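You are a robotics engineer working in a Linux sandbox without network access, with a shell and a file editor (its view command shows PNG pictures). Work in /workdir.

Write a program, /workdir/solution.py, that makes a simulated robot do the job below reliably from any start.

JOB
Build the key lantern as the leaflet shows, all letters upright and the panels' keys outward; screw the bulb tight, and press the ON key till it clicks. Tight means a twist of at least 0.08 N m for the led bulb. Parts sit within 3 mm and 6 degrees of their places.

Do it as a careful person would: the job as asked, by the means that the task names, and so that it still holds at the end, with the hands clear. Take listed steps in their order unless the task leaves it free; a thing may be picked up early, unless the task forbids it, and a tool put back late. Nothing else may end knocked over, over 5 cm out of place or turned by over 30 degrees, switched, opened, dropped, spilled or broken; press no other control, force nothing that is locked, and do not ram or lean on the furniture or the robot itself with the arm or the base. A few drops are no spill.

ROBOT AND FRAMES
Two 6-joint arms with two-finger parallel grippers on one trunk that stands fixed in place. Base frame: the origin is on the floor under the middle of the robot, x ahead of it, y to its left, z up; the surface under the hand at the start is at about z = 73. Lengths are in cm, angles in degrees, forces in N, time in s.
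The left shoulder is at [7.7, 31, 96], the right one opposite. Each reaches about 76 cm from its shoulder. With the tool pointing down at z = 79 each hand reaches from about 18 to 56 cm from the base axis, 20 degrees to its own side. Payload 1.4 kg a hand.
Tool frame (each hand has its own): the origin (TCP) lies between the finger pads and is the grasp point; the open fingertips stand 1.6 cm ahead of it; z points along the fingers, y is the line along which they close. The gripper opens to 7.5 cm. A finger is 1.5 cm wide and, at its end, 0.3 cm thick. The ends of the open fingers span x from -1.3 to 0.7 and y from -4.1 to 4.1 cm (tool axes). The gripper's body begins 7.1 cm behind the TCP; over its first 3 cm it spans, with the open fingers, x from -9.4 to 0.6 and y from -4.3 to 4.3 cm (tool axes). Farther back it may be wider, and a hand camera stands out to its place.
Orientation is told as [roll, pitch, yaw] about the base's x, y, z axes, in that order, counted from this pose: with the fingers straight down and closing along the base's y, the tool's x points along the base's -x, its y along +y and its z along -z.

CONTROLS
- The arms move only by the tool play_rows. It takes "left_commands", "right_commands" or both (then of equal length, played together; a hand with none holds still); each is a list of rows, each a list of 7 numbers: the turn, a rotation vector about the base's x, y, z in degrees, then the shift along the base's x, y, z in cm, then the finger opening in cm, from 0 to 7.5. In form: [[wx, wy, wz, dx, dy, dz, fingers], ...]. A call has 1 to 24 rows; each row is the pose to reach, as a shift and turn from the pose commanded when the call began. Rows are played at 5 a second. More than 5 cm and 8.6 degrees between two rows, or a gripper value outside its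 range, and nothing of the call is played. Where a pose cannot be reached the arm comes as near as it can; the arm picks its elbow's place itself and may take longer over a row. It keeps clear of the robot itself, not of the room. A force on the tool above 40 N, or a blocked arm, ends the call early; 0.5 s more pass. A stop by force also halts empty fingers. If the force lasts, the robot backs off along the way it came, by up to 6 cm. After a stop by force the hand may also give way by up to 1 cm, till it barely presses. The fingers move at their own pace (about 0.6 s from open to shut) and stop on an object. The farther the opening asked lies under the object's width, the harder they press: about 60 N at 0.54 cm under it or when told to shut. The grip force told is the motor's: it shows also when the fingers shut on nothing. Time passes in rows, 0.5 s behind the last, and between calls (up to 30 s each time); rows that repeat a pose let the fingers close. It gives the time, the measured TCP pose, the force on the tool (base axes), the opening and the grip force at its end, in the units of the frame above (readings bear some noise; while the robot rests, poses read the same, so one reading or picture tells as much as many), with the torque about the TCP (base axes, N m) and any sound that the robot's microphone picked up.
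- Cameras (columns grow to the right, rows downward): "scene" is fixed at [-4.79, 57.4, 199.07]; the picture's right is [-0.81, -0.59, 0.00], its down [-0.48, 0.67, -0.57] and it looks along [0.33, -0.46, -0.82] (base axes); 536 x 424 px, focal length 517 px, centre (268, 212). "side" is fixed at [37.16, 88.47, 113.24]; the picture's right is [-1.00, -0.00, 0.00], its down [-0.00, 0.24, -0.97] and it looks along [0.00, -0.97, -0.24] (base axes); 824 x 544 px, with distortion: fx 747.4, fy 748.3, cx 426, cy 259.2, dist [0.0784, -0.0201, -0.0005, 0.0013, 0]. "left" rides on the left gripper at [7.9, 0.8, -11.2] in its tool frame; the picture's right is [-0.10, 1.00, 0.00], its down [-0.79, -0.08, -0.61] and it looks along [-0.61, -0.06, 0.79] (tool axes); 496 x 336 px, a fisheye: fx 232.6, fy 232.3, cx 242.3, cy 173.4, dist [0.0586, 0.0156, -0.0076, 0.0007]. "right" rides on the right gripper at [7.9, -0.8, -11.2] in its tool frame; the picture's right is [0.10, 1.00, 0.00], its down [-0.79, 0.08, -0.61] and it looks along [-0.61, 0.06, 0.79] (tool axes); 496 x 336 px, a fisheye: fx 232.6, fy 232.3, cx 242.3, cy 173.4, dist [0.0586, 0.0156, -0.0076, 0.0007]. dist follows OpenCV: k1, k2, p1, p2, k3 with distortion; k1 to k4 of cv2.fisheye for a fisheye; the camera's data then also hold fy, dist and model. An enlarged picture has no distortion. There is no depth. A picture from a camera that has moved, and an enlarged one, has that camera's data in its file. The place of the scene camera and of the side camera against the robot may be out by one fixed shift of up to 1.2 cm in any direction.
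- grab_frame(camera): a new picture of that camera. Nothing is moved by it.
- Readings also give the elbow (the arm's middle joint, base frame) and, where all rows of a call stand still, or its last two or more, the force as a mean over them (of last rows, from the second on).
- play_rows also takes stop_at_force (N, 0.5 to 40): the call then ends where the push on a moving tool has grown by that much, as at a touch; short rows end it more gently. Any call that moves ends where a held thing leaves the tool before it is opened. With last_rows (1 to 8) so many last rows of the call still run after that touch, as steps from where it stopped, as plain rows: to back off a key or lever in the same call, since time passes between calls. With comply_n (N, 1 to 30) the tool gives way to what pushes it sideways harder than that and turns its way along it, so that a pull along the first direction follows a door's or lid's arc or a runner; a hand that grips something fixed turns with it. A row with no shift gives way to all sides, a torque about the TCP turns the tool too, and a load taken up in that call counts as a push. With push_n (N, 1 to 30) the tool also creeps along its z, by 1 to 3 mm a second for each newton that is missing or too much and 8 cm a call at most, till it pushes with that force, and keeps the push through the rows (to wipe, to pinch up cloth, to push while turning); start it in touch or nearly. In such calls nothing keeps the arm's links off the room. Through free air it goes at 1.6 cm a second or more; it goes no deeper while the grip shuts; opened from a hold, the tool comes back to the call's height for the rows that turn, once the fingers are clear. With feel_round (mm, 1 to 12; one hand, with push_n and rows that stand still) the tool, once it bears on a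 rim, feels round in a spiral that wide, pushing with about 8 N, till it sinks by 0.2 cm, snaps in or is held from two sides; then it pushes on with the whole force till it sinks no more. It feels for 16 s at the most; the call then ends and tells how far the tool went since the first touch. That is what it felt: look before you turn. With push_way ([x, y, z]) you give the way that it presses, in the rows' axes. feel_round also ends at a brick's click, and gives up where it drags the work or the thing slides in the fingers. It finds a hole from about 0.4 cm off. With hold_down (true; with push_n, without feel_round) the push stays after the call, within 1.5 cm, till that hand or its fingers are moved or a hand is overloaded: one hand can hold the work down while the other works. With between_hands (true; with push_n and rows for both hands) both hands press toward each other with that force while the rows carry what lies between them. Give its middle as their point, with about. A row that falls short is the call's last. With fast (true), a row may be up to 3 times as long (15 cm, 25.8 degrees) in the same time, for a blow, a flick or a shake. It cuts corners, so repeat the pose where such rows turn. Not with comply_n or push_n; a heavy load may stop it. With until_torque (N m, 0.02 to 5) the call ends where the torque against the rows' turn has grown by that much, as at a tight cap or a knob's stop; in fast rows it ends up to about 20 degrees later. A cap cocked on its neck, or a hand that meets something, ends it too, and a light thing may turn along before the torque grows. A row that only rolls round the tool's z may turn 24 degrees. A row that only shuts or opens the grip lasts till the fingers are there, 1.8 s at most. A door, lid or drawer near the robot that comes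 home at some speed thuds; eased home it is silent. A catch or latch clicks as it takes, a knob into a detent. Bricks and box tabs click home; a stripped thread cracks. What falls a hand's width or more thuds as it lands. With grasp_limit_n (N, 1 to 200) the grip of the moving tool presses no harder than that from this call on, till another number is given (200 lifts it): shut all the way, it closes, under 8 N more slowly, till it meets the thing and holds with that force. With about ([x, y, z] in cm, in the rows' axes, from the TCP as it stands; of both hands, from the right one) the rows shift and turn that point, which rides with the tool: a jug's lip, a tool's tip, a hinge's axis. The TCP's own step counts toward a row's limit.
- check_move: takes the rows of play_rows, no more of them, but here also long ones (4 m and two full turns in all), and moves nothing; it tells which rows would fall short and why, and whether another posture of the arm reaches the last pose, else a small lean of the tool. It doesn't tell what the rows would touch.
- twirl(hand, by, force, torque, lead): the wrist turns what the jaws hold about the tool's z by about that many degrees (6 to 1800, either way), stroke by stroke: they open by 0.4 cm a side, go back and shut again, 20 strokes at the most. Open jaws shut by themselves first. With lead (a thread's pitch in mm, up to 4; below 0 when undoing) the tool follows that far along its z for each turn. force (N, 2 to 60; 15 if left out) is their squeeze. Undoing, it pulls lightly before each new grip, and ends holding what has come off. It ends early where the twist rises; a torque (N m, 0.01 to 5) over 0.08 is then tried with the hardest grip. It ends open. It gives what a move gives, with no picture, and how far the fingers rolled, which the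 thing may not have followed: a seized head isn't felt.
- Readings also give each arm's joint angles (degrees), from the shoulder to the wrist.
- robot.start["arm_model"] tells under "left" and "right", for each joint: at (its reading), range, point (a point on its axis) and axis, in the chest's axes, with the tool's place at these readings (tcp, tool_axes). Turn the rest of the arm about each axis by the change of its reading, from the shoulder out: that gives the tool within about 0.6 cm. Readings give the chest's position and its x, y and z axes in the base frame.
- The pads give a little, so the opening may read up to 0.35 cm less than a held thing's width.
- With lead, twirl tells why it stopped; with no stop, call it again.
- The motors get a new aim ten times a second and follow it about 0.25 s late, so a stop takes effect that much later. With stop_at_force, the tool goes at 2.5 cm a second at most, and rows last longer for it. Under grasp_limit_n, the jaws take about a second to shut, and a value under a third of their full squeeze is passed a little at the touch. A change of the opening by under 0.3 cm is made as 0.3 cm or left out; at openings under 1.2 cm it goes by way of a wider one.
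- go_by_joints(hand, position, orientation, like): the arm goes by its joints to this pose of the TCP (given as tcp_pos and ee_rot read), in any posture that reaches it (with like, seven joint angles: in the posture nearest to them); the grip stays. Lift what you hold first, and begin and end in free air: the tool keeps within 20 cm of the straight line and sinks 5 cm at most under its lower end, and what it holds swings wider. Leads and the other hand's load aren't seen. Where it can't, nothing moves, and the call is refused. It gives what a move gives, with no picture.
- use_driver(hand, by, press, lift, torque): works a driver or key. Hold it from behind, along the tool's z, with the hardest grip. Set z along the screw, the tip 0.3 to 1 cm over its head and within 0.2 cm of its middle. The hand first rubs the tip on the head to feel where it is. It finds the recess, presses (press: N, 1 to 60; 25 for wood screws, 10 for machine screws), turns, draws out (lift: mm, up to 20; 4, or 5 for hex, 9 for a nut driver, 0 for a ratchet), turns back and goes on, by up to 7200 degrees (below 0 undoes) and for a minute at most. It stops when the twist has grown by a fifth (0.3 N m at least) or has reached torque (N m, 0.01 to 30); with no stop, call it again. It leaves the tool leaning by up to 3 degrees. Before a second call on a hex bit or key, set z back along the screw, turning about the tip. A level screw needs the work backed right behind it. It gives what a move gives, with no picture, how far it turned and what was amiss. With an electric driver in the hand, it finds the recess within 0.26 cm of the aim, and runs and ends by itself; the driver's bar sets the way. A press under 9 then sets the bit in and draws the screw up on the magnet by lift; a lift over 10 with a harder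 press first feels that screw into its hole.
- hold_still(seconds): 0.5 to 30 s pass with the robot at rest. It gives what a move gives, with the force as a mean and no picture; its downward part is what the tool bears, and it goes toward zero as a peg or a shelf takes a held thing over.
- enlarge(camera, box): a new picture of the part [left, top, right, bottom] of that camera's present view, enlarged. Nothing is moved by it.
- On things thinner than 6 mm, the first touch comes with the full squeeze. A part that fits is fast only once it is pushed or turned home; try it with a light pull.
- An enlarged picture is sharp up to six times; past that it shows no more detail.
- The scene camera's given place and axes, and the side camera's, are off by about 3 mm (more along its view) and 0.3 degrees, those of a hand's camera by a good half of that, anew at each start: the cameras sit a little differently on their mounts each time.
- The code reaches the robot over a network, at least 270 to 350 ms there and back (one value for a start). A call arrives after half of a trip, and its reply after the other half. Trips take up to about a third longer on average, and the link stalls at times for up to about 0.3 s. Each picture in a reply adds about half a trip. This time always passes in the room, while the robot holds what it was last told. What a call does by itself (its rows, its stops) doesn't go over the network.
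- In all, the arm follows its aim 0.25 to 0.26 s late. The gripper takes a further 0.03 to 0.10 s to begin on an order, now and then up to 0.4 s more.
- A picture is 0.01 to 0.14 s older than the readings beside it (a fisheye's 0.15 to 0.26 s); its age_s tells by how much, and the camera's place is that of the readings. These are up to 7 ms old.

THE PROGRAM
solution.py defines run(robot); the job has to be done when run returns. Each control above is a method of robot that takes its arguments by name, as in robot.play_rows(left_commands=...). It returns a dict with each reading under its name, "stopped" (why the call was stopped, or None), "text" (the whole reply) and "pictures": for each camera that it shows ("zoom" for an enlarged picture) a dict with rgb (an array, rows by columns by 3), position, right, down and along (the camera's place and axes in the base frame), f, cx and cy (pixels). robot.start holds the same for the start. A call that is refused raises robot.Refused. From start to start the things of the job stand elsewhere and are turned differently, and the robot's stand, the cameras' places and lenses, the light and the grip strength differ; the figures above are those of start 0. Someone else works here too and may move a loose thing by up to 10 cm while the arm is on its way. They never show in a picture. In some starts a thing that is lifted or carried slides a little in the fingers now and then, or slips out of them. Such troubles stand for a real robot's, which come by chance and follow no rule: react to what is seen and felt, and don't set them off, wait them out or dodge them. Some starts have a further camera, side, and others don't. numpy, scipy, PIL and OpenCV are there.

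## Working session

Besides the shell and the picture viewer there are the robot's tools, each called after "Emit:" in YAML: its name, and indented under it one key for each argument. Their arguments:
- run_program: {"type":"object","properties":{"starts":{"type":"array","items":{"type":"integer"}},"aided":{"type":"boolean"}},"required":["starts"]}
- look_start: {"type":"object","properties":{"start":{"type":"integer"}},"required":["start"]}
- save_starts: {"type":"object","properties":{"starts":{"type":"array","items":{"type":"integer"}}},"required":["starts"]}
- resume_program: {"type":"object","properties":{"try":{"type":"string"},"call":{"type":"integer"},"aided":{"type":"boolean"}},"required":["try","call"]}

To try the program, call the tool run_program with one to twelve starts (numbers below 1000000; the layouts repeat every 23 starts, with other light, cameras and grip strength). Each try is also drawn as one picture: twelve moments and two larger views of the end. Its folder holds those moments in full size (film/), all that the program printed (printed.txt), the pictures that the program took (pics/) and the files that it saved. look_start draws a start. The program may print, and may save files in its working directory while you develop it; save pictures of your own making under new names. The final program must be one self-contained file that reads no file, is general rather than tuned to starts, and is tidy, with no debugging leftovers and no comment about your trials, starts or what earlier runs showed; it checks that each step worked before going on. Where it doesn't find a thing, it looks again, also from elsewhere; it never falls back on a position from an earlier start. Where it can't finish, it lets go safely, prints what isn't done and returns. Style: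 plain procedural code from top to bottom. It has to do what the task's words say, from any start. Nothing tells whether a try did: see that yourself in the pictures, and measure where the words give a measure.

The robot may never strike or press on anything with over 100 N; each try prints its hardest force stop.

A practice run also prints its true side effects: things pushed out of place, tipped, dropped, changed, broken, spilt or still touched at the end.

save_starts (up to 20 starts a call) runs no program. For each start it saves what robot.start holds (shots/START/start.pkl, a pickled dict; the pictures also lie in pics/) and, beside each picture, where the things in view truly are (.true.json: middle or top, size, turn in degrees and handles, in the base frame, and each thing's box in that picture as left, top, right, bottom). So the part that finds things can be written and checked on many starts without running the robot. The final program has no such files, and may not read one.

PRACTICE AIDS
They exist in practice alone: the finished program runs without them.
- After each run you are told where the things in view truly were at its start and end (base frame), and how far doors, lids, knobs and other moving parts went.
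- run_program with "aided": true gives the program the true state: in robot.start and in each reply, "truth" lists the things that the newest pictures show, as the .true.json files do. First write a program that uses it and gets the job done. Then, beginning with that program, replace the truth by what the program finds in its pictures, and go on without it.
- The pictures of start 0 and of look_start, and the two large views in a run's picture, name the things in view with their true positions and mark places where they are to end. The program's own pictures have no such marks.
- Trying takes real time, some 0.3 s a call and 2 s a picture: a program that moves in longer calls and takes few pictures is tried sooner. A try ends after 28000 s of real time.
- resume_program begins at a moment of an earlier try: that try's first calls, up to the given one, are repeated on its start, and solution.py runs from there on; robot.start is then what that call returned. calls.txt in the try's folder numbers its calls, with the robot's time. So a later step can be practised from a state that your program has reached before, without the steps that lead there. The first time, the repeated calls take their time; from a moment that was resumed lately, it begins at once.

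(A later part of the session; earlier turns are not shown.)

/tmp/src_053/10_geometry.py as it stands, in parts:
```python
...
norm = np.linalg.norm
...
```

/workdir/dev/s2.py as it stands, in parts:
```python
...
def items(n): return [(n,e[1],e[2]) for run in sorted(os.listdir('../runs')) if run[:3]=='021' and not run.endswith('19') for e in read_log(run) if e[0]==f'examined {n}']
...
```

Emit:
run_program:
  starts: [1014,1015,1016,1017,1018,1019,1020,1021,1022,1023,1024,1025]

```text
start 1014: the program ran to its end; ended at 1562 s after 749 calls; force stops 0; side effects: none; picture: runs/053_start1014/film.png
truly, at the start (base frame, cm): lantern plinth middle [45.6, -2.5, 75.7], turned -110.0 degrees; frosted tube middle [55.8, 22.0, 77.9], turned -18.0 degrees; corner post middle [53.5, -20.6, 81.1], turned 90.0 degrees; corner post middle [53.5, -26.2, 81.1], turned 0.0 degrees; corner post middle [53.5, -31.8, 81.1], turned 90.0 degrees; corner post middle [53.5, -37.4, 81.1], turned 180.0 degrees; cream key panel middle [36.2, 34.1, 79.4], turned -95.0 degrees; red key panel middle [41.6, 33.6, 79.4], turned -95.0 degrees; cream key panel middle [52.3, 32.6, 79.4], turned -95.0 degrees; red key panel middle [46.9, 33.1, 79.4], turned -95.0 degrees; top frame middle [40.8, -23.8, 74.5], turned -90.0 degrees; lantern roof middle [31.7, -36.9, 75.4], turned -172.0 degrees; led bulb middle [25.4, 28.4, 74.4], turned 40.0 degrees; red keycap middle [58.2, -41.2, 73.9], turned -9.0 degrees; panel board middle [44.5, 28.3, 74.9], turned -95.0 degrees; post board middle [44.8, -29.0, 74.5], turned -90.0 degrees
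truly, at the end (base frame, cm): lantern plinth middle [32.5, 4.5, 75.7], turned 85.0 degrees; frosted tube middle [30.9, 4.6, 80.2], turned -34.0 degrees; corner post middle [36.3, 9.2, 81.3], turned 176.0 degrees; corner post middle [25.5, 0.1, 81.4], turned -5.0 degrees; corner post middle [35.5, -0.7, 81.3], turned 85.0 degrees; corner post middle [26.3, 10.1, 81.4], turned -95.0 degrees; cream key panel middle [36.4, 4.2, 81.7], turned 85.0 degrees; red key panel middle [31.3, 10.1, 81.7], turned 175.0 degrees; cream key panel middle [25.4, 5.1, 81.7], turned -95.0 degrees; red key panel middle [30.4, -0.8, 81.7], turned -5.0 degrees; top frame middle [30.8, 4.7, 88.0], turned 175.0 degrees; lantern roof middle [30.9, 4.7, 89.6], turned -4.0 degrees; led bulb middle [30.9, 4.6, 79.9], turned -115.0 degrees; red keycap middle [39.4, 3.9, 77.4], turned 85.0 degrees; panel board middle [44.5, 28.3, 74.9], turned -95.0 degrees; post board middle [44.8, -29.0, 74.5], turned -90.0 degrees
The lantern is built, the bulb is tight and the ON key has clicked.

start 1015: the program ran to its end; ended at 1163 s after 589 calls; force stops 0; side effects: none; picture: runs/053_start1015/film.png
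truly, at the start (base frame, cm): lantern plinth middle [48.5, -8.3, 75.7], turned 17.0 degrees; frosted tube middle [46.5, 11.3, 77.9], turned -24.0 degrees; corner post middle [56.1, -35.9, 81.1], turned 84.0 degrees; corner post middle [55.5, -41.5, 81.1], turned -6.0 degrees; corner post middle [54.9, -47.0, 81.1], turned 84.0 degrees; corner post middle [54.3, -52.6, 81.1], turned 174.0 degrees; cream key panel middle [37.6, 21.9, 79.4], turned -91.0 degrees; red key panel middle [43.0, 21.9, 79.4], turned -91.0 degrees; cream key panel middle [53.8, 21.7, 79.4], turned -91.0 degrees; red key panel middle [48.4, 21.8, 79.4], turned -91.0 degrees; top frame middle [42.0, -32.3, 74.5], turned 45.0 degrees; lantern roof middle [35.1, -53.0, 75.5], turned 9.0 degrees; led bulb middle [56.1, 36.9, 74.4], turned -99.0 degrees; red keycap middle [57.5, -32.5, 74.6], turned -23.0 degrees; post board middle [46.5, -43.3, 74.5], turned -96.0 degrees; panel board middle [46.3, 16.8, 74.9], turned -91.0 degrees
truly, at the end (base frame, cm): lantern plinth middle [38.5, -4.0, 75.7], turned 82.0 degrees; frosted tube middle [36.9, -3.8, 80.2], turned 138.0 degrees; corner post middle [41.2, -9.5, 81.3], turned 82.0 degrees; corner post middle [31.2, -8.1, 81.4], turned -8.0 degrees; corner post middle [42.6, 0.4, 81.4], turned 172.0 degrees; corner post middle [32.7, 1.9, 81.4], turned -98.0 degrees; cream key panel middle [42.4, -4.6, 81.7], turned 82.0 degrees; red key panel middle [36.1, -9.2, 81.7], turned -8.0 degrees; cream key panel middle [31.4, -3.0, 81.7], turned -98.0 degrees; red key panel middle [37.7, 1.7, 81.7], turned 172.0 degrees; top frame middle [36.9, -3.8, 88.0], turned 172.0 degrees; lantern roof middle [36.8, -3.8, 89.6], turned -8.0 degrees; led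 bulb middle [36.9, -3.8, 79.9], turned -58.0 degrees; red keycap middle [45.3, -5.0, 77.4], turned 82.0 degrees; post board middle [46.5, -43.3, 74.5], turned -96.0 degrees
The lantern is built, the bulb is tight and the ON key has clicked.

start 1016: the program ran to its end; ended at 1364 s after 710 calls; force stops 0; side effects: none; picture: runs/053_start1016/film.png
truly, at the start (base frame, cm): lantern plinth middle [49.7, 2.5, 75.7], turned -128.0 degrees; frosted tube middle [55.3, 23.6, 77.9], turned -146.0 degrees; corner post middle [53.5, -20.6, 81.1], turned 90.0 degrees; corner post middle [53.5, -26.2, 81.1], turned 0.0 degrees; corner post middle [53.5, -31.8, 81.1], turned 90.0 degrees; corner post middle [53.5, -37.4, 81.1], turned -180.0 degrees; cream key panel middle [36.0, 33.0, 79.4], turned -90.0 degrees; red key panel middle [41.4, 33.0, 79.4], turned -90.0 degrees; cream key panel middle [52.2, 33.0, 79.4], turned -90.0 degrees; red key panel middle [46.8, 33.0, 79.4], turned -90.0 degrees; top frame middle [33.7, -18.7, 74.3], turned -20.0 degrees; lantern roof middle [31.1, -39.4, 75.3], turned 52.0 degrees; led bulb middle [30.6, 42.1, 74.4], turned 127.0 degrees; red keycap middle [57.3, -42.4, 74.0], turned -65.0 degrees; panel board middle [44.8, 28.0, 74.9], turned -90.0 degrees; post board middle [44.8, -29.0, 74.5], turned -90.0 degrees
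truly, at the end (base frame, cm): lantern plinth middle [35.9, 4.3, 75.7], turned 178.0 degrees; frosted tube middle [35.8, 2.7, 80.2], turned -168.0 degrees; corner post middle [41.0, 7.6, 81.3], turned 178.0 degrees; corner post middle [30.6, -2.1, 81.3], turned -2.0 degrees; corner post middle [40.6, -2.4, 81.3], turned 88.0 degrees; corner post middle [31.0, 7.9, 81.3], turned -92.0 degrees; cream key panel middle [35.6, -2.7, 81.7], turned -2.0 degrees; red key panel middle [41.3, 2.6, 81.7], turned 88.0 degrees; cream key panel middle [35.9, 8.3, 81.7], turned 178.0 degrees; red key panel middle [30.3, 2.9, 81.7], turned -91.0 degrees; top frame middle [35.8, 2.8, 88.0], turned -2.0 degrees; lantern roof middle [35.7, 2.7, 89.6], turned 178.0 degrees; led bulb middle [35.8, 2.7, 79.9], turned -25.0 degrees; red keycap middle [36.1, 11.2, 77.4], turned 179.0 degrees; panel board middle [44.8, 28.0, 74.9], turned -90.0 degrees; post board middle [44.8, -29.0, 74.5], turned -90.0 degrees
The lantern is built, the bulb is tight and the ON key has clicked.

start 1017: the program ran to its end; ended at 1122 s after 597 calls; force stops 0; side effects: none; picture: runs/053_start1017/film.png
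truly, at the start (base frame, cm): lantern plinth middle [52.7, -10.7, 75.7], turned -149.0 degrees; frosted tube middle [64.3, 7.4, 77.2], turned 39.0 degrees; corner post middle [58.1, -34.0, 81.1], turned 86.0 degrees; corner post middle [57.6, -39.6, 81.1], turned -4.0 degrees; corner post middle [57.2, -45.2, 81.1], turned 86.0 degrees; corner post middle [56.8, -50.8, 81.1], turned 176.0 degrees; cream key panel middle [40.3, 24.4, 79.4], turned -96.0 degrees; red key panel middle [45.7, 23.8, 79.4], turned -96.0 degrees; cream key panel middle [56.4, 22.6, 79.4], turned -96.0 degrees; red key panel middle [51.1, 23.2, 79.4], turned -96.0 degrees; top frame middle [48.3, -34.9, 74.5], turned -100.0 degrees; lantern roof middle [38.3, -52.0, 75.5], turned -32.0 degrees; led bulb middle [35.6, 5.2, 74.4], turned -68.0 degrees; red keycap middle [50.1, -52.0, 74.6], turned 7.0 degrees; post board middle [48.7, -41.7, 74.5], turned -94.0 degrees; panel board middle [48.5, 18.4, 74.9], turned -96.0 degrees
truly, at the end (base frame, cm): lantern plinth middle [40.7, -5.9, 75.7], turned 11.0 degrees; frosted tube middle [40.4, -4.4, 80.2], turned 66.0 degrees; corner post middle [46.2, -8.3, 81.4], turned 101.0 degrees; corner post middle [36.4, -10.2, 81.4], turned 11.0 degrees; corner post middle [44.3, 1.5, 81.3], turned -169.0 degrees; corner post middle [34.5, -0.3, 81.3], turned -79.0 degrees; cream key panel middle [39.3, 1.1, 81.7], turned -169.0 degrees; red key panel middle [35.0, -5.3, 81.7], turned -79.0 degrees; cream key panel middle [41.4, -9.7, 81.7], turned 11.0 degrees; red key panel middle [45.8, -3.2, 81.7], turned 101.0 degrees; top frame middle [40.3, -4.3, 88.0], turned 11.0 degrees; lantern roof middle [40.3, -4.3, 89.6], turned 11.0 degrees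; led bulb middle [40.4, -4.3, 79.9], turned 97.0 degrees; red keycap middle [42.0, -12.7, 77.4], turned 10.0 degrees; post board middle [48.7, -41.7, 74.5], turned -94.0 degrees
The lantern is built, the bulb is tight and the ON key has clicked.

start 1018: the program ran to its end; ended at 1254 s after 639 calls; force stops 0; side effects: none; picture: runs/053_start1018/film.png
truly, at the start (base frame, cm): lantern plinth middle [49.2, -10.3, 75.7], turned -41.0 degrees; frosted tube middle [59.4, 4.7, 75.4], turned 0.0 degrees; corner post middle [62.4, -34.9, 81.1], turned 79.0 degrees; corner post middle [61.3, -40.3, 81.1], turned -11.0 degrees; corner post middle [60.3, -45.8, 81.1], turned 79.0 degrees; corner post middle [59.2, -51.3, 81.1], turned 169.0 degrees; cream key panel middle [42.7, 27.2, 79.4], turned -89.0 degrees; red key panel middle [48.1, 27.3, 79.4], turned -89.0 degrees; cream key panel middle [58.9, 27.5, 79.4], turned -89.0 degrees; red key panel middle [53.5, 27.4, 79.4], turned -89.0 degrees; top frame middle [49.3, -35.5, 74.5], turned -101.0 degrees; lantern roof middle [43.9, -47.7, 75.5], turned -101.0 degrees; led bulb middle [48.7, 6.6, 74.4], turned -35.0 degrees; red keycap middle [50.0, -50.5, 74.6], turned 168.0 degrees; post board middle [52.3, -41.4, 74.5], turned -101.0 degrees; panel board middle [51.5, 22.4, 74.9], turned -89.0 degrees
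truly, at the end (base frame, cm): lantern plinth middle [43.7, -8.1, 75.7], turned -1.0 degrees; frosted tube middle [43.7, -6.4, 80.2], turned -120.0 degrees; corner post middle [48.7, -11.6, 81.4], turned 89.0 degrees; corner post middle [38.7, -11.4, 81.4], turned -1.0 degrees; corner post middle [48.8, -1.5, 81.3], turned 179.0 degrees; corner post middle [38.8, -1.4, 81.3], turned -91.0 degrees; cream key panel middle [43.8, -0.9, 81.7], turned 179.0 degrees; red key panel middle [49.2, -6.5, 81.7], turned 89.0 degrees; cream key panel middle [43.6, -12.0, 81.7], turned -1.0 degrees; red key panel middle [38.2, -6.3, 81.7], turned -91.0 degrees; top frame middle [43.7, -6.4, 88.0], turned -1.0 degrees; lantern roof middle [43.7, -6.5, 89.6], turned -91.0 degrees; led bulb middle [43.7, -6.5, 79.9], turned 118.0 degrees; red keycap middle [43.6, -15.0, 77.4], turned 0.0 degrees; post board middle [52.3, -41.4, 74.5], turned -101.0 degrees
The lantern is built, the bulb is tight and the ON key has clicked.

start 1019: the program ran to its end; ended at 1112 s after 580 calls; force stops 0; side effects: none; picture: runs/053_start1019/film.png
truly, at the start (base frame, cm): lantern plinth middle [48.8, -5.9, 75.7], turned -76.0 degrees; frosted tube middle [47.6, 17.8, 77.9], turned -85.0 degrees; corner post middle [54.3, -23.7, 81.1], turned 85.0 degrees; corner post middle [53.8, -29.3, 81.1], turned -5.0 degrees; corner post middle [53.3, -34.8, 81.1], turned 85.0 degrees; corner post middle [52.8, -40.4, 81.1], turned 175.0 degrees; cream key panel middle [39.3, 36.6, 79.4], turned -100.0 degrees; red key panel middle [44.6, 35.7, 79.4], turned -100.0 degrees; cream key panel middle [55.3, 33.8, 79.4], turned -100.0 degrees; red key panel middle [50.0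, 34.8, 79.4], turned -100.0 degrees; top frame middle [41.4, -28.8, 74.5], turned 88.0 degrees; lantern roof middle [37.1, -42.1, 75.5], turned -35.0 degrees; led bulb middle [60.1, 16.7, 74.4], turned -86.0 degrees; red keycap middle [58.4, -22.4, 74.2], turned -54.0 degrees; post board middle [44.9, -31.3, 74.5], turned -95.0 degrees; panel board middle [47.1, 30.2, 74.9], turned -100.0 degrees
truly, at the end (base frame, cm): lantern plinth middle [37.4, 3.4, 75.7], turned 90.0 degrees; frosted tube middle [35.8, 3.4, 80.2], turned -106.0 degrees; corner post middle [40.8, 8.4, 81.3], turned 180.0 degrees; corner post middle [30.7, -1.6, 81.4], turned 0.0 degrees; corner post middle [40.7, -1.6, 81.4], turned 89.0 degrees; corner post middle [30.8, 8.4, 81.3], turned -90.0 degrees; cream key panel middle [41.2, 3.4, 81.7], turned 90.0 degrees; red key panel middle [35.8, 8.9, 81.7], turned 180.0 degrees; cream key panel middle [30.2, 3.5, 81.7], turned -90.0 degrees; red key panel middle [35.7, -2.1, 81.7], turned 0.0 degrees; top frame middle [35.7, 3.4, 88.0], turned 180.0 degrees; lantern roof middle [35.7, 3.4, 89.6], turned 0.0 degrees; red keycap middle [44.3, 3.3, 77.4], turned 89.0 degrees; panel board middle [47.0, 30.2, 74.9], turned -100.0 degrees; post board middle [44.9, -31.3, 74.5], turned -95.0 degrees
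The lantern is built, the bulb is tight and the ON key has clicked.

start 1020: the program ran to its end; ended at 1227 s after 659 calls; force stops 0; side effects: none; picture: runs/053_start1020/film.png
truly, at the start (base frame, cm): lantern plinth middle [48.3, -6.5, 75.7], turned 145.0 degrees; frosted tube middle [62.4, 12.7, 77.9], turned 115.0 degrees; corner post middle [61.3, -31.2, 81.1], turned 78.0 degrees; corner post middle [60.1, -36.7, 81.1], turned -12.0 degrees; corner post middle [58.9, -42.2, 81.1], turned 78.0 degrees; corner post middle [57.7, -47.6, 81.1], turned 168.0 degrees; cream key panel middle [41.9, 25.8, 79.4], turned -84.0 degrees; red key panel middle [47.2, 26.4, 79.4], turned -84.0 degrees; cream key panel middle [58.0, 27.4, 79.4], turned -84.0 degrees; red key panel middle [52.6, 26.9, 79.4], turned -84.0 degrees; top frame middle [45.5, -27.8, 74.5], turned 21.0 degrees; lantern roof middle [38.6, -41.2, 75.5], turned 174.0 degrees; led bulb middle [41.8, 16.9, 75.3], turned -147.0 degrees; red keycap middle [46.6, -44.6, 74.6], turned -135.0 degrees; panel board middle [51.1, 21.7, 74.9], turned -84.0 degrees; post board middle [51.0, -37.6, 74.5], turned -102.0 degrees
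truly, at the end (base frame, cm): lantern plinth middle [41.9, -3.6, 75.7], turned 1.0 degrees; frosted tube middle [41.9, -2.0, 80.2], turned 70.0 degrees; corner post middle [46.8, 3.1, 81.3], turned -179.0 degrees; corner post middle [37.0, -7.1, 81.4], turned 1.0 degrees; corner post middle [47.0, -6.9, 81.3], turned 91.0 degrees; corner post middle [36.8, 3.0, 81.3], turned -89.0 degrees; cream key panel middle [41.8, 3.5, 81.7], turned -179.0 degrees; red key panel middle [47.4, -1.9, 81.7], turned 91.0 degrees; cream key panel middle [42.0, -7.5, 81.7], turned 1.0 degrees; red key panel middle [36.4, -2.0, 81.7], turned -89.0 degrees; top frame middle [41.9, -1.9, 88.0], turned 91.0 degrees; lantern roof middle [41.9, -1.9, 89.6], turned -179.0 degrees; led bulb middle [41.9, -2.0, 79.9], turned 63.0 degrees; red keycap middle [42.0, -10.5, 77.4], turned 2.0 degrees; post board middle [51.0, -37.6, 74.5], turned -102.0 degrees
The lantern is built, the bulb is tight and the ON key has clicked.

start 1021: the program ran to its end; ended at 1182 s after 613 calls; force stops 0; side effects: none; picture: runs/053_start1021/film.png
truly, at the start (base frame, cm): lantern plinth middle [41.3, -20.2, 75.7], turned -66.0 degrees; frosted tube middle [51.2, -0.1, 77.9], turned 77.0 degrees; corner post middle [47.9, -38.1, 81.1], turned 90.0 degrees; corner post middle [47.9, -43.7, 81.1], turned 0.0 degrees; corner post middle [47.9, -49.3, 81.1], turned 90.0 degrees; corner post middle [47.9, -54.9, 81.1], turned -180.0 degrees; cream key panel middle [32.0, 14.9, 79.4], turned -94.0 degrees; red key panel middle [37.4, 14.5, 79.4], turned -94.0 degrees; cream key panel middle [48.1, 13.8, 79.4], turned -94.0 degrees; red key panel middle [42.8, 14.1, 79.4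], turned -94.0 degrees; top frame middle [36.1, -39.0, 74.5], turned -177.0 degrees; lantern roof middle [27.3, -57.6, 75.5], turned -146.0 degrees; led bulb middle [43.8, 1.4, 75.3], turned -47.0 degrees; red keycap middle [43.9, -48.8, 74.6], turned 3.0 degrees; panel board middle [40.4, 9.3, 74.9], turned -94.0 degrees; post board middle [39.2, -46.5, 74.5], turned -90.0 degrees
truly, at the end (base frame, cm): lantern plinth middle [32.3, -11.5, 75.7], turned 79.0 degrees; frosted tube middle [30.7, -11.2, 80.2], turned 28.0 degrees; corner post middle [24.8, -15.0, 81.3], turned -11.0 degrees; corner post middle [34.6, -17.0, 81.4], turned 79.0 degrees; corner post middle [36.6, -7.2, 81.4], turned 169.0 degrees; corner post middle [26.8, -5.2, 81.3], turned -101.0 degrees; cream key panel middle [25.3, -10.0, 81.7], turned -102.0 degrees; red key panel middle [31.7, -5.7, 81.7], turned 169.0 degrees; cream key panel middle [36.1, -12.2, 81.7], turned 78.0 degrees; red key panel middle [29.5, -16.5, 81.7], turned -11.0 degrees; top frame middle [30.6, -11.1, 88.0], turned -102.0 degrees; lantern roof middle [30.6, -11.1, 89.6], turned 169.0 degrees; led bulb middle [30.7, -11.1, 79.9], turned -91.0 degrees; red keycap middle [39.0, -12.8, 77.4], turned 79.0 degrees; post board middle [39.2, -46.5, 74.5], turned -90.0 degrees
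The lantern is built, the bulb is tight and the ON key has clicked.

start 1022: the program ran to its end; ended at 1368 s after 672 calls; force stops 0; side effects: none; picture: runs/053_start1022/film.png
truly, at the start (base frame, cm): lantern plinth middle [46.1, -9.2, 75.7], turned -33.0 degrees; frosted tube middle [52.9, 15.2, 77.9], turned -97.0 degrees; corner post middle [60.9, -31.4, 81.1], turned 87.0 degrees; corner post middle [60.6, -37.0, 81.1], turned -3.0 degrees; corner post middle [60.3, -42.5, 81.1], turned 87.0 degrees; corner post middle [60.0, -48.1, 81.1], turned 177.0 degrees; cream key panel middle [42.4, 26.3, 79.4], turned -97.0 degrees; red key panel middle [47.7, 25.6, 79.4], turned -97.0 degrees; cream key panel middle [58.4, 24.2, 79.4], turned -97.0 degrees; red key panel middle [53.1, 24.9, 79.4], turned -97.0 degrees; top frame middle [40.5, -32.4, 74.5], turned -176.0 degrees; lantern roof middle [46.1, -52.2, 75.4], turned 129.0 degrees; led bulb middle [38.8, 13.7, 75.3], turned -140.0 degrees; red keycap middle [55.6, -43.7, 74.6], turned -7.0 degrees; post board middle [51.8, -39.3, 74.5], turned -93.0 degrees; panel board middle [50.4, 20.2, 74.9], turned -97.0 degrees
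truly, at the end (base frame, cm): lantern plinth middle [40.7, -1.4, 75.7], turned 86.0 degrees; frosted tube middle [39.1, -1.3, 80.2], turned -113.0 degrees; corner post middle [43.8, -6.7, 81.4], turned 87.0 degrees; corner post middle [33.7, -6.0, 81.4], turned -4.0 degrees; corner post middle [44.4, 3.3, 81.4], turned 177.0 degrees; corner post middle [34.4, 4.0, 81.4], turned -94.0 degrees; cream key panel middle [33.5, -1.0, 81.7], turned -94.0 degrees; red key panel middle [38.7, -6.8, 81.7], turned -4.0 degrees; cream key panel middle [44.6, -1.7, 81.7], turned 86.0 degrees; red key panel middle [39.4, 4.2, 81.7], turned 176.0 degrees; top frame middle [39.1, -1.3, 88.0], turned 176.0 degrees; lantern roof middle [39.0, -1.3, 89.6], turned -94.0 degrees; led bulb middle [39.1, -1.3, 79.9], turned -156.0 degrees; red keycap middle [47.5, -1.9, 77.4], turned 88.0 degrees; post board middle [51.8, -39.3, 74.5], turned -93.0 degrees
The lantern is built, the bulb is tight and the ON key has clicked.

start 1023: the program ran to its end; ended at 1065 s after 568 calls; force stops 0; side effects: none; picture: runs/053_start1023/film.png
truly, at the start (base frame, cm): lantern plinth middle [45.0, -8.8, 75.7], turned -117.0 degrees; frosted tube middle [53.7, 13.1, 77.9], turned -44.0 degrees; corner post middle [59.1, -30.2, 81.1], turned 92.0 degrees; corner post middle [59.3, -35.8, 81.1], turned 2.0 degrees; corner post middle [59.5, -41.4, 81.1], turned 92.0 degrees; corner post middle [59.7, -47.0, 81.1], turned -178.0 degrees; cream key panel middle [44.0, 25.1, 79.4], turned -97.0 degrees; red key panel middle [49.3, 24.5, 79.4], turned -97.0 degrees; cream key panel middle [60.1, 23.2, 79.4], turned -97.0 degrees; red key panel middle [54.7, 23.8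, 79.4], turned -97.0 degrees; top frame middle [40.1, -30.4, 74.5], turned -124.0 degrees; lantern roof middle [36.4, -51.4, 75.2], turned -10.0 degrees; led bulb middle [42.5, 16.9, 75.6], turned 76.0 degrees; red keycap middle [50.6, -50.5, 74.6], turned -77.0 degrees; post board middle [50.7, -38.9, 74.5], turned -88.0 degrees
truly, at the end (base frame, cm): lantern plinth middle [40.4, -2.1, 75.7], turned 91.0 degrees; frosted tube middle [38.8, -2.1, 80.2], turned -13.0 degrees; corner post middle [43.7, 3.0, 81.4], turned -179.0 degrees; corner post middle [33.9, -7.2, 81.4], turned 1.0 degrees; corner post middle [43.9, -7.0, 81.4], turned 91.0 degrees; corner post middle [33.7, 2.8, 81.3], turned -89.0 degrees; cream key panel middle [33.3, -2.2, 81.7], turned -89.0 degrees; red key panel middle [38.9, -7.6, 81.7], turned 1.0 degrees; cream key panel middle [44.3, -2.0, 81.7], turned 91.0 degrees; red key panel middle [38.7, 3.4, 81.7], turned -179.0 degrees; top frame middle [38.8, -2.1, 88.0], turned -89.0 degrees; lantern roof middle [38.7, -2.2, 89.6], turned -89.0 degrees; led bulb middle [38.8, -2.1, 79.9], turned 132.0 degrees; red keycap middle [47.3, -1.9, 77.4], turned 91.0 degrees; post board middle [50.7, -38.9, 74.5], turned -88.0 degrees
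The lantern is built, the bulb is tight and the ON key has clicked.

start 1024: the program ran to its end; ended at 1083 s after 543 calls; force stops 0; side effects: none; picture: runs/053_start1024/film.png
truly, at the start (base frame, cm): lantern plinth middle [50.5, -7.0, 75.7], turned 96.0 degrees; frosted tube middle [44.5, 17.8, 77.9], turned -32.0 degrees; corner post middle [53.5, -25.6, 81.1], turned 90.0 degrees; corner post middle [53.5, -31.2, 81.1], turned 0.0 degrees; corner post middle [53.5, -36.8, 81.1], turned 90.0 degrees; corner post middle [53.5, -42.4, 81.1], turned 180.0 degrees; cream key panel middle [36.7, 28.9, 79.4], turned -95.0 degrees; red key panel middle [42.1, 28.4, 79.4], turned -95.0 degrees; cream key panel middle [52.8, 27.4, 79.4], turned -95.0 degrees; red key panel middle [47.5, 27.9, 79.4], turned -95.0 degrees; top frame middle [35.1, -23.1, 74.4], turned 92.0 degrees; lantern roof middle [42.8, -45.5, 75.5], turned 13.0 degrees; led bulb middle [43.7, 9.8, 74.7], turned -47.0 degrees; red keycap middle [58.1, -47.9, 73.7], turned -15.0 degrees; post board middle [44.8, -34.0, 74.5], turned -90.0 degrees; panel board middle [45.0, 23.1, 74.9], turned -95.0 degrees
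truly, at the end (base frame, cm): lantern plinth middle [37.8, -3.7, 75.7], turned 80.0 degrees; corner post middle [40.3, -9.2, 81.3], turned 80.0 degrees; corner post middle [30.4, -7.4, 81.3], turned -10.0 degrees; corner post middle [42.0, 0.7, 81.3], turned 170.0 degrees; corner post middle [32.2, 2.5, 81.3], turned -100.0 degrees; cream key panel middle [41.6, -4.3, 81.7], turned 80.0 degrees; red key panel middle [37.2, 2.1, 81.7], turned 170.0 degrees; cream key panel middle [30.8, -2.4, 81.7], turned -100.0 degrees; red key panel middle [35.3, -8.8, 81.7], turned -10.0 degrees; top frame middle [36.2, -3.4, 88.0], turned 170.0 degrees; lantern roof middle [36.1, -3.3, 89.5], turned 80.0 degrees; led bulb middle [36.2, -3.4, 79.9], turned 50.0 degrees; red keycap middle [44.6, -4.9, 77.4], turned 80.0 degrees; post board middle [44.8, -34.0, 74.5], turned -90.0 degrees; panel board middle [45.0, 23.1, 74.9], turned -95.0 degrees
The lantern is built, the bulb is tight and the ON key has clicked.

start 1025: the program ran to its end; ended at 1379 s after 715 calls; force stops 0; side effects: none; picture: runs/053_start1025/film.png
truly, at the start (base frame, cm): lantern plinth middle [45.8, -7.1, 75.7], turned -112.0 degrees; frosted tube middle [35.6, 25.9, 77.5], turned -92.0 degrees; corner post middle [56.5, -30.4, 81.1], turned 109.0 degrees; corner post middle [58.3, -35.7, 81.1], turned 19.0 degrees; corner post middle [60.1, -41.0, 81.1], turned 109.0 degrees; corner post middle [62.0, -46.3, 81.1], turned -161.0 degrees; cream key panel middle [41.0, 23.0, 79.4], turned -90.0 degrees; red key panel middle [46.4, 23.0, 79.4], turned -90.0 degrees; cream key panel middle [57.2, 23.0, 79.4], turned -90.0 degrees; red key panel middle [51.8,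 23.0, 79.4], turned -90.0 degrees; top frame middle [39.9, -39.2, 74.5], turned 26.0 degrees; lantern roof middle [47.2, -57.6, 75.3], turned 147.0 degrees; led bulb middle [41.5, 31.9, 74.4], turned 37.0 degrees; red keycap middle [56.2, -45.1, 74.6], turned -2.0 degrees; panel board middle [49.8, 18.0, 74.9], turned -90.0 degrees; post board middle [51.0, -41.2, 74.5], turned -71.0 degrees
truly, at the end (base frame, cm): lantern plinth middle [40.0, -2.5, 75.7], turned 89.0 degrees; frosted tube middle [38.3, -2.5, 80.2], turned -135.0 degrees; corner post middle [43.3, -7.6, 81.4], turned 89.0 degrees; corner post middle [33.3, -7.3, 81.4], turned -1.0 degrees; corner post middle [43.5, 2.5, 81.4], turned 179.0 degrees; corner post middle [33.5, 2.7, 81.4], turned -91.0 degrees; cream key panel middle [32.8, -2.4, 81.7], turned -91.0 degrees; red key panel middle [38.2, -7.9, 81.7], turned -1.0 degrees; cream key panel middle [43.9, -2.6, 81.7], turned 89.0 degrees; red key panel middle [38.5, 3.1, 81.7], turned 179.0 degrees; top frame middle [38.4, -2.4, 88.0], turned 89.0 degrees; lantern roof middle [38.4, -2.4, 89.6], turned -91.0 degrees; led bulb middle [38.4, -2.5, 79.9], turned -148.0 degrees; red keycap middle [46.9, -2.7, 77.4], turned 86.0 degrees; post board middle [51.0, -41.2, 74.5], turned -71.0 degrees
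The lantern is built, the bulb is tight and the ON key has clicked.
```

```bash
cd /workdir; ls runs/053_start1014 runs/053_start1014/film | head -40; for s in $(seq 1014 1025); do d=runs/053_start$s; echo $s thud $(grep -ci thud $d/calls.txt) snap $(grep -ci snap $d/calls.txt) left $(grep -ci "left the\|leaves" $d/calls.txt); done; head -c 1500 runs/053_start1014/calls.txt; grep -n "until_torque" runs/053_start1014/calls.txt | tail -3 | cut -c1-600
```

```text
runs/053_start1014:
calls.txt
film
film.png
pics
printed.txt
solution.py

runs/053_start1014/film:
00_0s.png
01_44s.png
02_99s.png
03_160s.png
04_249s.png
05_355s.png
06_548s.png
07_755s.png
08_935s.png
09_1092s.png
10_1356s.png
11_1562s.png
1014 thud 0 snap 0 left 0
1015 thud 0 snap 0 left 0
1016 thud 0 snap 0 left 0
1017 thud 0 snap 0 left 0
1018 thud 0 snap 0 left 0
1019 thud 0 snap 0 left 0
1020 thud 0 snap 0 left 0
1021 thud 0 snap 0 left 0
1022 thud 0 snap 0 left 0
1023 thud 0 snap 0 left 0
1024 thud 0 snap 0 left 0
1025 thud 0 snap 0 left 0
1 0.9 s go_by_joints
2 1.9 s go_by_joints
3 5.0 s play_rows
4 8.7 s play_rows
5 9.1 s grab_frame
6 9.7 s enlarge
7 10.7 s enlarge
8 13.9 s play_rows
9 14.2 s grab_frame
10 15.0 s enlarge
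11 18.4 s play_rows
12 18.8 s grab_frame
13 22.5 s play_rows
14 22.9 s grab_frame
15 23.7 s enlarge
16 24.8 s enlarge
17 30.7 s play_rows
18 34.6 s play_rows
19 34.9 s grab_frame
20 36.2 s enlarge
21 40.1 s play_rows
22 40.5 s grab_frame
23 43.8 s play_rows
24 44.2 s grab_frame
25 45.3 s enlarge
26 50.8 s play_rows
27 51.1 s grab_frame
28 52.1 s enlarge
29 57.6 s play_rows
30 61.5 s play_rows
31 61.8 s grab_frame
32 63.0 s enlarge
33 67.1 s play_rows
34 67.5 s grab_frame
35 70.7 s play_rows
36 71.0 s grab_frame
37 72.0 s enlarge
38 77.3 s play_rows
39 77.7 s enlarge
40 84.6 s play_rows
41 85.0 s enlarge
42 91.2 s play_rows
43 94.2 s play_rows
44 94.6 s enlarge
45 99.3 s play_rows
46 99.7 s enlarge
47 106.4 s play_rows
48 109.8 s play_rows
49 110.1 s enlarge
50 115.0 s play_rows
51 115.3 s enlarge
52 119.7 s play_rows
53 120.0 s enlarge
54 126.4 s play_rows
55 127.5 s play_rows
56 127.8 s enlarge
57 132.0 s play_rows
58 132.3 s enlarge
59 135.8 s play_rows
60 138.5 s play_rows
61 138.9 s enlarge
62 139.7 s enlarge
63 140.4 s enlarge
64 141.1 s enlarge
65 141.8 s enlarge
66 150.3 s play_rows
67 154.8 s play_rows
68 159.6 s play_rows
69 160.0 s grab_frame
70 160.6 s enlarge
71 162.3 s play_rows
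72 163.5 s play_rows
73 163.9 s enlarge
74 165.7 s play_rows
75 167.0 s play_rows
76 168.6 s play_rows
```

View /workdir/runs/053_start1014/film.png

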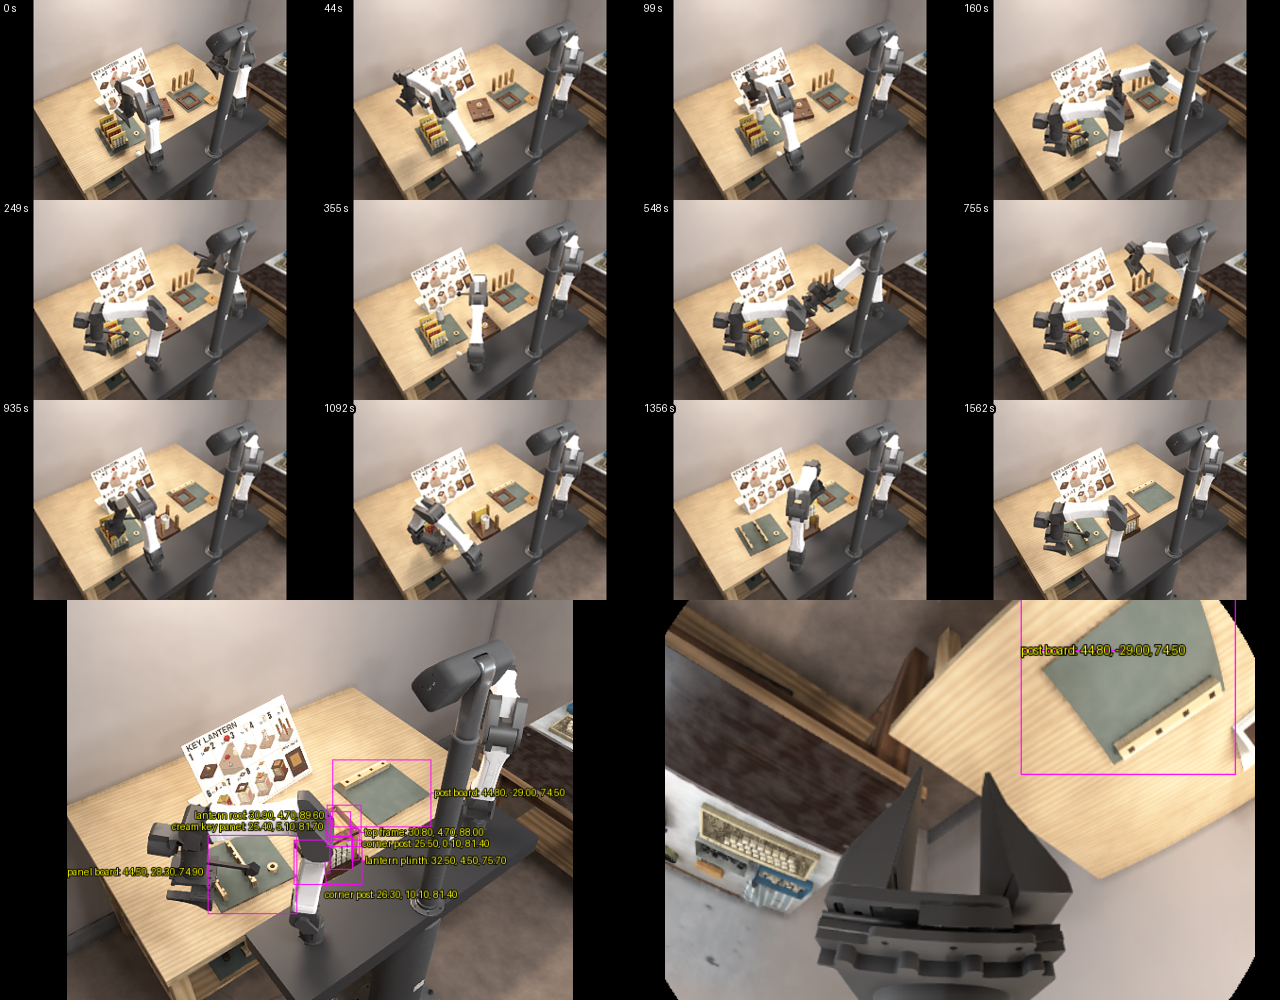

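```bash
cd /workdir; cat > /tmp/chk.py <<'E'
import numpy as np
# x y z yaw as told at the end: plinth, tube, 4 posts, cream red cream red, frame, roof, bulb, keycap
D={
1014:"32.5 4.5 75.7 85;30.9 4.6 80.2 0;36.3 9.2 81.3 176;25.5 .1 81.4 -5;35.5 -.7 81.3 85;26.3 10.1 81.4 -95;36.4 4.2 81.7 85;31.3 10.1 81.7 175;25.4 5.1 81.7 -95;30.4 -.8 81.7 -5;30.8 4.7 88 175;30.9 4.7 89.6 -4;30.9 4.6 79.9 0;39.4 3.9 77.4 85",
1015:"38.5 -4 75.7 82;36.9 -3.8 80.2 0;41.2 -9.5 81.3 82;31.2 -8.1 81.4 -8;42.6 .4 81.4 172;32.7 1.9 81.4 -98;42.4 -4.6 81.7 82;36.1 -9.2 81.7 -8;31.4 -3 81.7 -98;37.7 1.7 81.7 172;36.9 -3.8 88 172;36.8 -3.8 89.6 -8;36.9 -3.8 79.9 0;45.3 -5 77.4 82",
1016:"35.9 4.3 75.7 178;35.8 2.7 80.2 0;41 7.6 81.3 178;30.6 -2.1 81.3 -2;40.6 -2.4 81.3 88;31 7.9 81.3 -92;35.6 -2.7 81.7 -2;41.3 2.6 81.7 88;35.9 8.3 81.7 178;30.3 2.9 81.7 -91;35.8 2.8 88 -2;35.7 2.7 89.6 178;35.8 2.7 79.9 0;36.1 11.2 77.4 179",
1017:"40.7 -5.9 75.7 11;40.4 -4.4 80.2 0;46.2 -8.3 81.4 101;36.4 -10.2 81.4 11;44.3 1.5 81.3 -169;34.5 -.3 81.3 -79;39.3 1.1 81.7 -169;35 -5.3 81.7 -79;41.4 -9.7 81.7 11;45.8 -3.2 81.7 101;40.3 -4.3 88 11;40.3 -4.3 89.6 11;40.4 -4.3 79.9 0;42 -12.7 77.4 10",
1018:"43.7 -8.1 75.7 -1;43.7 -6.4 80.2 0;48.7 -11.6 81.4 89;38.7 -11.4 81.4 -1;48.8 -1.5 81.3 179;38.8 -1.4 81.3 -91;43.8 -.9 81.7 179;49.2 -6.5 81.7 89;43.6 -12 81.7 -1;38.2 -6.3 81.7 -91;43.7 -6.4 88 -1;43.7 -6.5 89.6 -91;43.7 -6.5 79.9 0;43.6 -15 77.4 0",
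1019:"37.4 3.4 75.7 90;35.8 3.4 80.2 0;40.8 8.4 81.3 180;30.7 -1.6 81.4 0;40.7 -1.6 81.4 89;30.8 8.4 81.3 -90;41.2 3.4 81.7 90;35.8 8.9 81.7 180;30.2 3.5 81.7 -90;35.7 -2.1 81.7 0;35.7 3.4 88 180;35.7 3.4 89.6 0;nan nan nan 0;44.3 3.3 77.4 89",
1020:"41.9 -3.6 75.7 1;41.9 -2 80.2 0;46.8 3.1 81.3 -179;37 -7.1 81.4 1;47 -6.9 81.3 91;36.8 3 81.3 -89;41.8 3.5 81.7 -179;47.4 -1.9 81.7 91;42 -7.5 81.7 1;36.4 -2 81.7 -89;41.9 -1.9 88 91;41.9 -1.9 89.6 -179;41.9 -2 79.9 0;42 -10.5 77.4 2",
1021:"32.3 -11.5 75.7 79;30.7 -11.2 80.2 0;24.8 -15 81.3 -11;34.6 -17 81.4 79;36.6 -7.2 81.4 169;26.8 -5.2 81.3 -101;25.3 -10 81.7 -102;31.7 -5.7 81.7 169;36.1 -12.2 81.7 78;29.5 -16.5 81.7 -11;30.6 -11.1 88 -102;30.6 -11.1 89.6 169;30.7 -11.1 79.9 0;39 -12.8 77.4 79",
1022:"40.7 -1.4 75.7 86;39.1 -1.3 80.2 0;43.8 -6.7 81.4 87;33.7 -6 81.4 -4;44.4 3.3 81.4 177;34.4 4 81.4 -94;33.5 -1 81.7 -94;38.7 -6.8 81.7 -4;44.6 -1.7 81.7 86;39.4 4.2 81.7 176;39.1 -1.3 88 176;39 -1.3 89.6 -94;39.1 -1.3 79.9 0;47.5 -1.9 77.4 88",
1023:"40.4 -2.1 75.7 91;38.8 -2.1 80.2 0;43.7 3 81.4 -179;33.9 -7.2 81.4 1;43.9 -7 81.4 91;33.7 2.8 81.3 -89;33.3 -2.2 81.7 -89;38.9 -7.6 81.7 1;44.3 -2 81.7 91;38.7 3.4 81.7 -179;38.8 -2.1 88 -89;38.7 -2.2 89.6 -89;38.8 -2.1 79.9 0;47.3 -1.9 77.4 91",
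1024:"37.8 -3.7 75.7 80;nan nan nan 0;40.3 -9.2 81.3 80;30.4 -7.4 81.3 -10;42 .7 81.3 170;32.2 2.5 81.3 -100;41.6 -4.3 81.7 80;37.2 2.1 81.7 170;30.8 -2.4 81.7 -100;35.3 -8.8 81.7 -10;36.2 -3.4 88 170;36.1 -3.3 89.5 80;36.2 -3.4 79.9 0;44.6 -4.9 77.4 80",
1025:"40 -2.5 75.7 89;38.3 -2.5 80.2 0;43.3 -7.6 81.4 89;33.3 -7.3 81.4 -1;43.5 2.5 81.4 179;33.5 2.7 81.4 -91;32.8 -2.4 81.7 -91;38.2 -7.9 81.7 -1;43.9 -2.6 81.7 89;38.5 3.1 81.7 179;38.4 -2.4 88 89;38.4 -2.4 89.6 -91;38.4 -2.5 79.9 0;46.9 -2.7 77.4 86"}
R=lambda a:np.array([[np.cos(np.radians(a)),-np.sin(np.radians(a))],[np.sin(np.radians(a)),np.cos(np.radians(a))]])
for s,t in D.items():
    a=np.array([[float(v) for v in p.split()] for p in t.split(';')]); p=a[0]; c=p[:2]+R(p[3])@(0,1.6); e=[];ang=[];q=[]
    for i,r in enumerate(a[1:],1):
        k=round((r[3]-p[3])/90); off=(0,0);z={1:80.2,10:88,11:89.6,12:79.9,13:77.4}.get(i,81.35 if i<6 else 81.7)
        if 2<=i<=5: off=R(90*k)@(-5,-5)
        if 6<=i<=9: off=R(90*k)@(0,-5.5); assert k%2==i%2
        if i==13: off=(0,-8.5); assert k%4==0
        if 2<=i<=9:q.append(k%4)
        e.append(np.linalg.norm(r[:3]-np.r_[c+R(p[3])@off,z]))
        if i not in(1,12): ang.append(abs(r[3]-p[3]-90*k))
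    print(s,'worst mm %.1f deg %d'%(10*np.nanmax(e),max(ang)),sorted(q[:4]),sorted(q[4:]))
E
python3 /tmp/chk.py; for s in $(seq 1014 1025); do echo $s $(ls runs/053_start$s/pics | wc -l) $(ls runs/053_start$s/pics | tail -2); done; cat dev/mont.py
```

```text
1014 worst mm 1.2 deg 1 [0, 1, 2, 3] [0, 1, 2, 3]
1015 worst mm 1.2 deg 0 [0, 1, 2, 3] [0, 1, 2, 3]
1016 worst mm 1.7 deg 1 [0, 1, 2, 3] [0, 1, 2, 3]
1017 worst mm 1.0 deg 1 [0, 1, 2, 3] [0, 1, 2, 3]
1018 worst mm 1.1 deg 1 [0, 1, 2, 3] [0, 1, 2, 3]
1019 worst mm 1.4 deg 1 [0, 1, 2, 3] [0, 1, 2, 3]
1020 worst mm 1.0 deg 1 [0, 1, 2, 3] [0, 1, 2, 3]
1021 worst mm 2.0 deg 1 [0, 1, 2, 3] [0, 1, 2, 3]
1022 worst mm 1.5 deg 2 [0, 1, 2, 3] [0, 1, 2, 3]
1023 worst mm 1.2 deg 0 [0, 1, 2, 3] [0, 1, 2, 3]
1024 worst mm 2.0 deg 0 [0, 1, 2, 3] [0, 1, 2, 3]
1025 worst mm 1.3 deg 3 [0, 1, 2, 3] [0, 1, 2, 3]
1014 478 808_zoom.json 808_zoom.png
1015 362 645_zoom.json 645_zoom.png
1016 462 767_zoom.json 767_zoom.png
1017 378 650_zoom.json 650_zoom.png
1018 386 695_zoom.json 695_zoom.png
1019 354 633_zoom.json 633_zoom.png
1020 402 716_zoom.json 716_zoom.png
1021 380 668_zoom.json 668_zoom.png
1022 420 731_zoom.json 731_zoom.png
1023 342 623_zoom.json 623_zoom.png
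1024 342 597_zoom.json 597_zoom.png
1025 440 773_zoom.json 773_zoom.png
import sys
from PIL import Image, ImageDraw
def mont(files,out,cols=3,scale=1.0):
    ims=[Image.open(f).convert('RGB') for f in files]
    ims=[m.resize((int(m.width*scale),int(m.height*scale)),Image.LANCZOS) for m in ims]
    w=max(m.width for m in ims); h=max(m.height for m in ims)
    W=Image.new('RGB',(w*min(cols,len(ims)),h*((len(ims)+cols-1)//cols)))
    for i,m in enumerate(ims):
        W.paste(m,(i%cols*w,i//cols*h)); ImageDraw.Draw(W).text((i%cols*w+3,i//cols*h+3),files[i].split('/')[-1][:-4],fill=(0,255,255))
    W.save(out)
if __name__=='__main__':
    mont(sys.argv[3:],'/workdir/m.png',int(sys.argv[1]),float(sys.argv[2]))
```

```bash
cd /workdir; f=""; for s in $(seq 1014 1025); do f="$f $(ls runs/053_start$s/pics/*.png | tail -1)"; done; python3 dev/mont.py 4 0.75 $f; cp m.png m_end.png
python3 - <<'E'
# gaps in the call rhythm that would show a search for a lost part: count wide pictures per phase
import glob,re
for s in range(1014,1026):
    L=[l.split() for l in open(f'/workdir/runs/053_start{s}/calls.txt')]
    t=[float(l[1]) for l in L if l[3]=='grab_frame']
    print(s,len(t),[int(x) for x in t])
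E
```

```text
1014 40 [9, 14, 18, 22, 34, 40, 44, 51, 61, 67, 71, 160, 180, 216, 251, 261, 299, 320, 354, 391, 414, 439, 467, 497, 706, 754, 798, 835, 877, 928, 1013, 1038, 1082, 1138, 1185, 1273, 1339, 1416, 1474, 1514]
1015 28 [8, 13, 17, 21, 38, 42, 48, 54, 64, 144, 158, 181, 204, 231, 268, 301, 516, 570, 610, 656, 705, 757, 778, 857, 923, 988, 1072, 1120]
1016 29 [7, 12, 15, 19, 32, 40, 43, 48, 58, 61, 67, 146, 163, 192, 212, 246, 307, 333, 801, 846, 890, 928, 964, 1021, 1085, 1148, 1211, 1276, 1318]
1017 31 [8, 13, 17, 21, 35, 39, 42, 46, 56, 62, 66, 149, 180, 197, 220, 262, 283, 500, 520, 539, 586, 625, 668, 716, 767, 830, 892, 951, 969, 1041, 1086]
1018 30 [10, 16, 20, 24, 38, 41, 45, 49, 60, 66, 69, 175, 188, 212, 256, 291, 518, 540, 568, 663, 709, 756, 805, 860, 924, 943, 1010, 1080, 1162, 1209]
1019 27 [8, 13, 16, 20, 36, 40, 44, 48, 58, 148, 169, 209, 236, 269, 305, 331, 531, 576, 632, 670, 713, 762, 834, 893, 956, 1029, 1072]
1020 27 [8, 13, 16, 20, 34, 38, 41, 45, 56, 147, 165, 186, 231, 269, 538, 583, 632, 676, 718, 767, 834, 873, 893, 990, 1062, 1135, 1180]
1021 29 [9, 14, 20, 24, 34, 37, 41, 45, 54, 63, 70, 77, 177, 196, 220, 265, 290, 546, 602, 644, 688, 732, 785, 853, 926, 997, 1018, 1096, 1143]
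1022 33 [9, 14, 19, 23, 37, 41, 45, 49, 60, 65, 68, 157, 176, 200, 248, 284, 489, 539, 578, 623, 671, 730, 795, 822, 829, 888, 942, 1006, 1089, 1154, 1238, 1283, 1327]
1023 27 [8, 12, 17, 21, 35, 39, 42, 46, 57, 62, 65, 146, 164, 186, 230, 256, 468, 520, 566, 610, 655, 714, 780, 842, 907, 985, 1025]
1024 27 [9, 14, 17, 22, 36, 40, 43, 47, 58, 64, 68, 151, 164, 197, 247, 277, 477, 531, 572, 614, 663, 720, 795, 854, 920, 994, 1042]
1025 35 [8, 13, 16, 20, 34, 39, 42, 46, 56, 60, 65, 147, 167, 194, 238, 272, 490, 545, 585, 634, 682, 741, 811, 876, 939, 962, 970, 976, 981, 1039, 1115, 1165, 1217, 1294, 1335]
```

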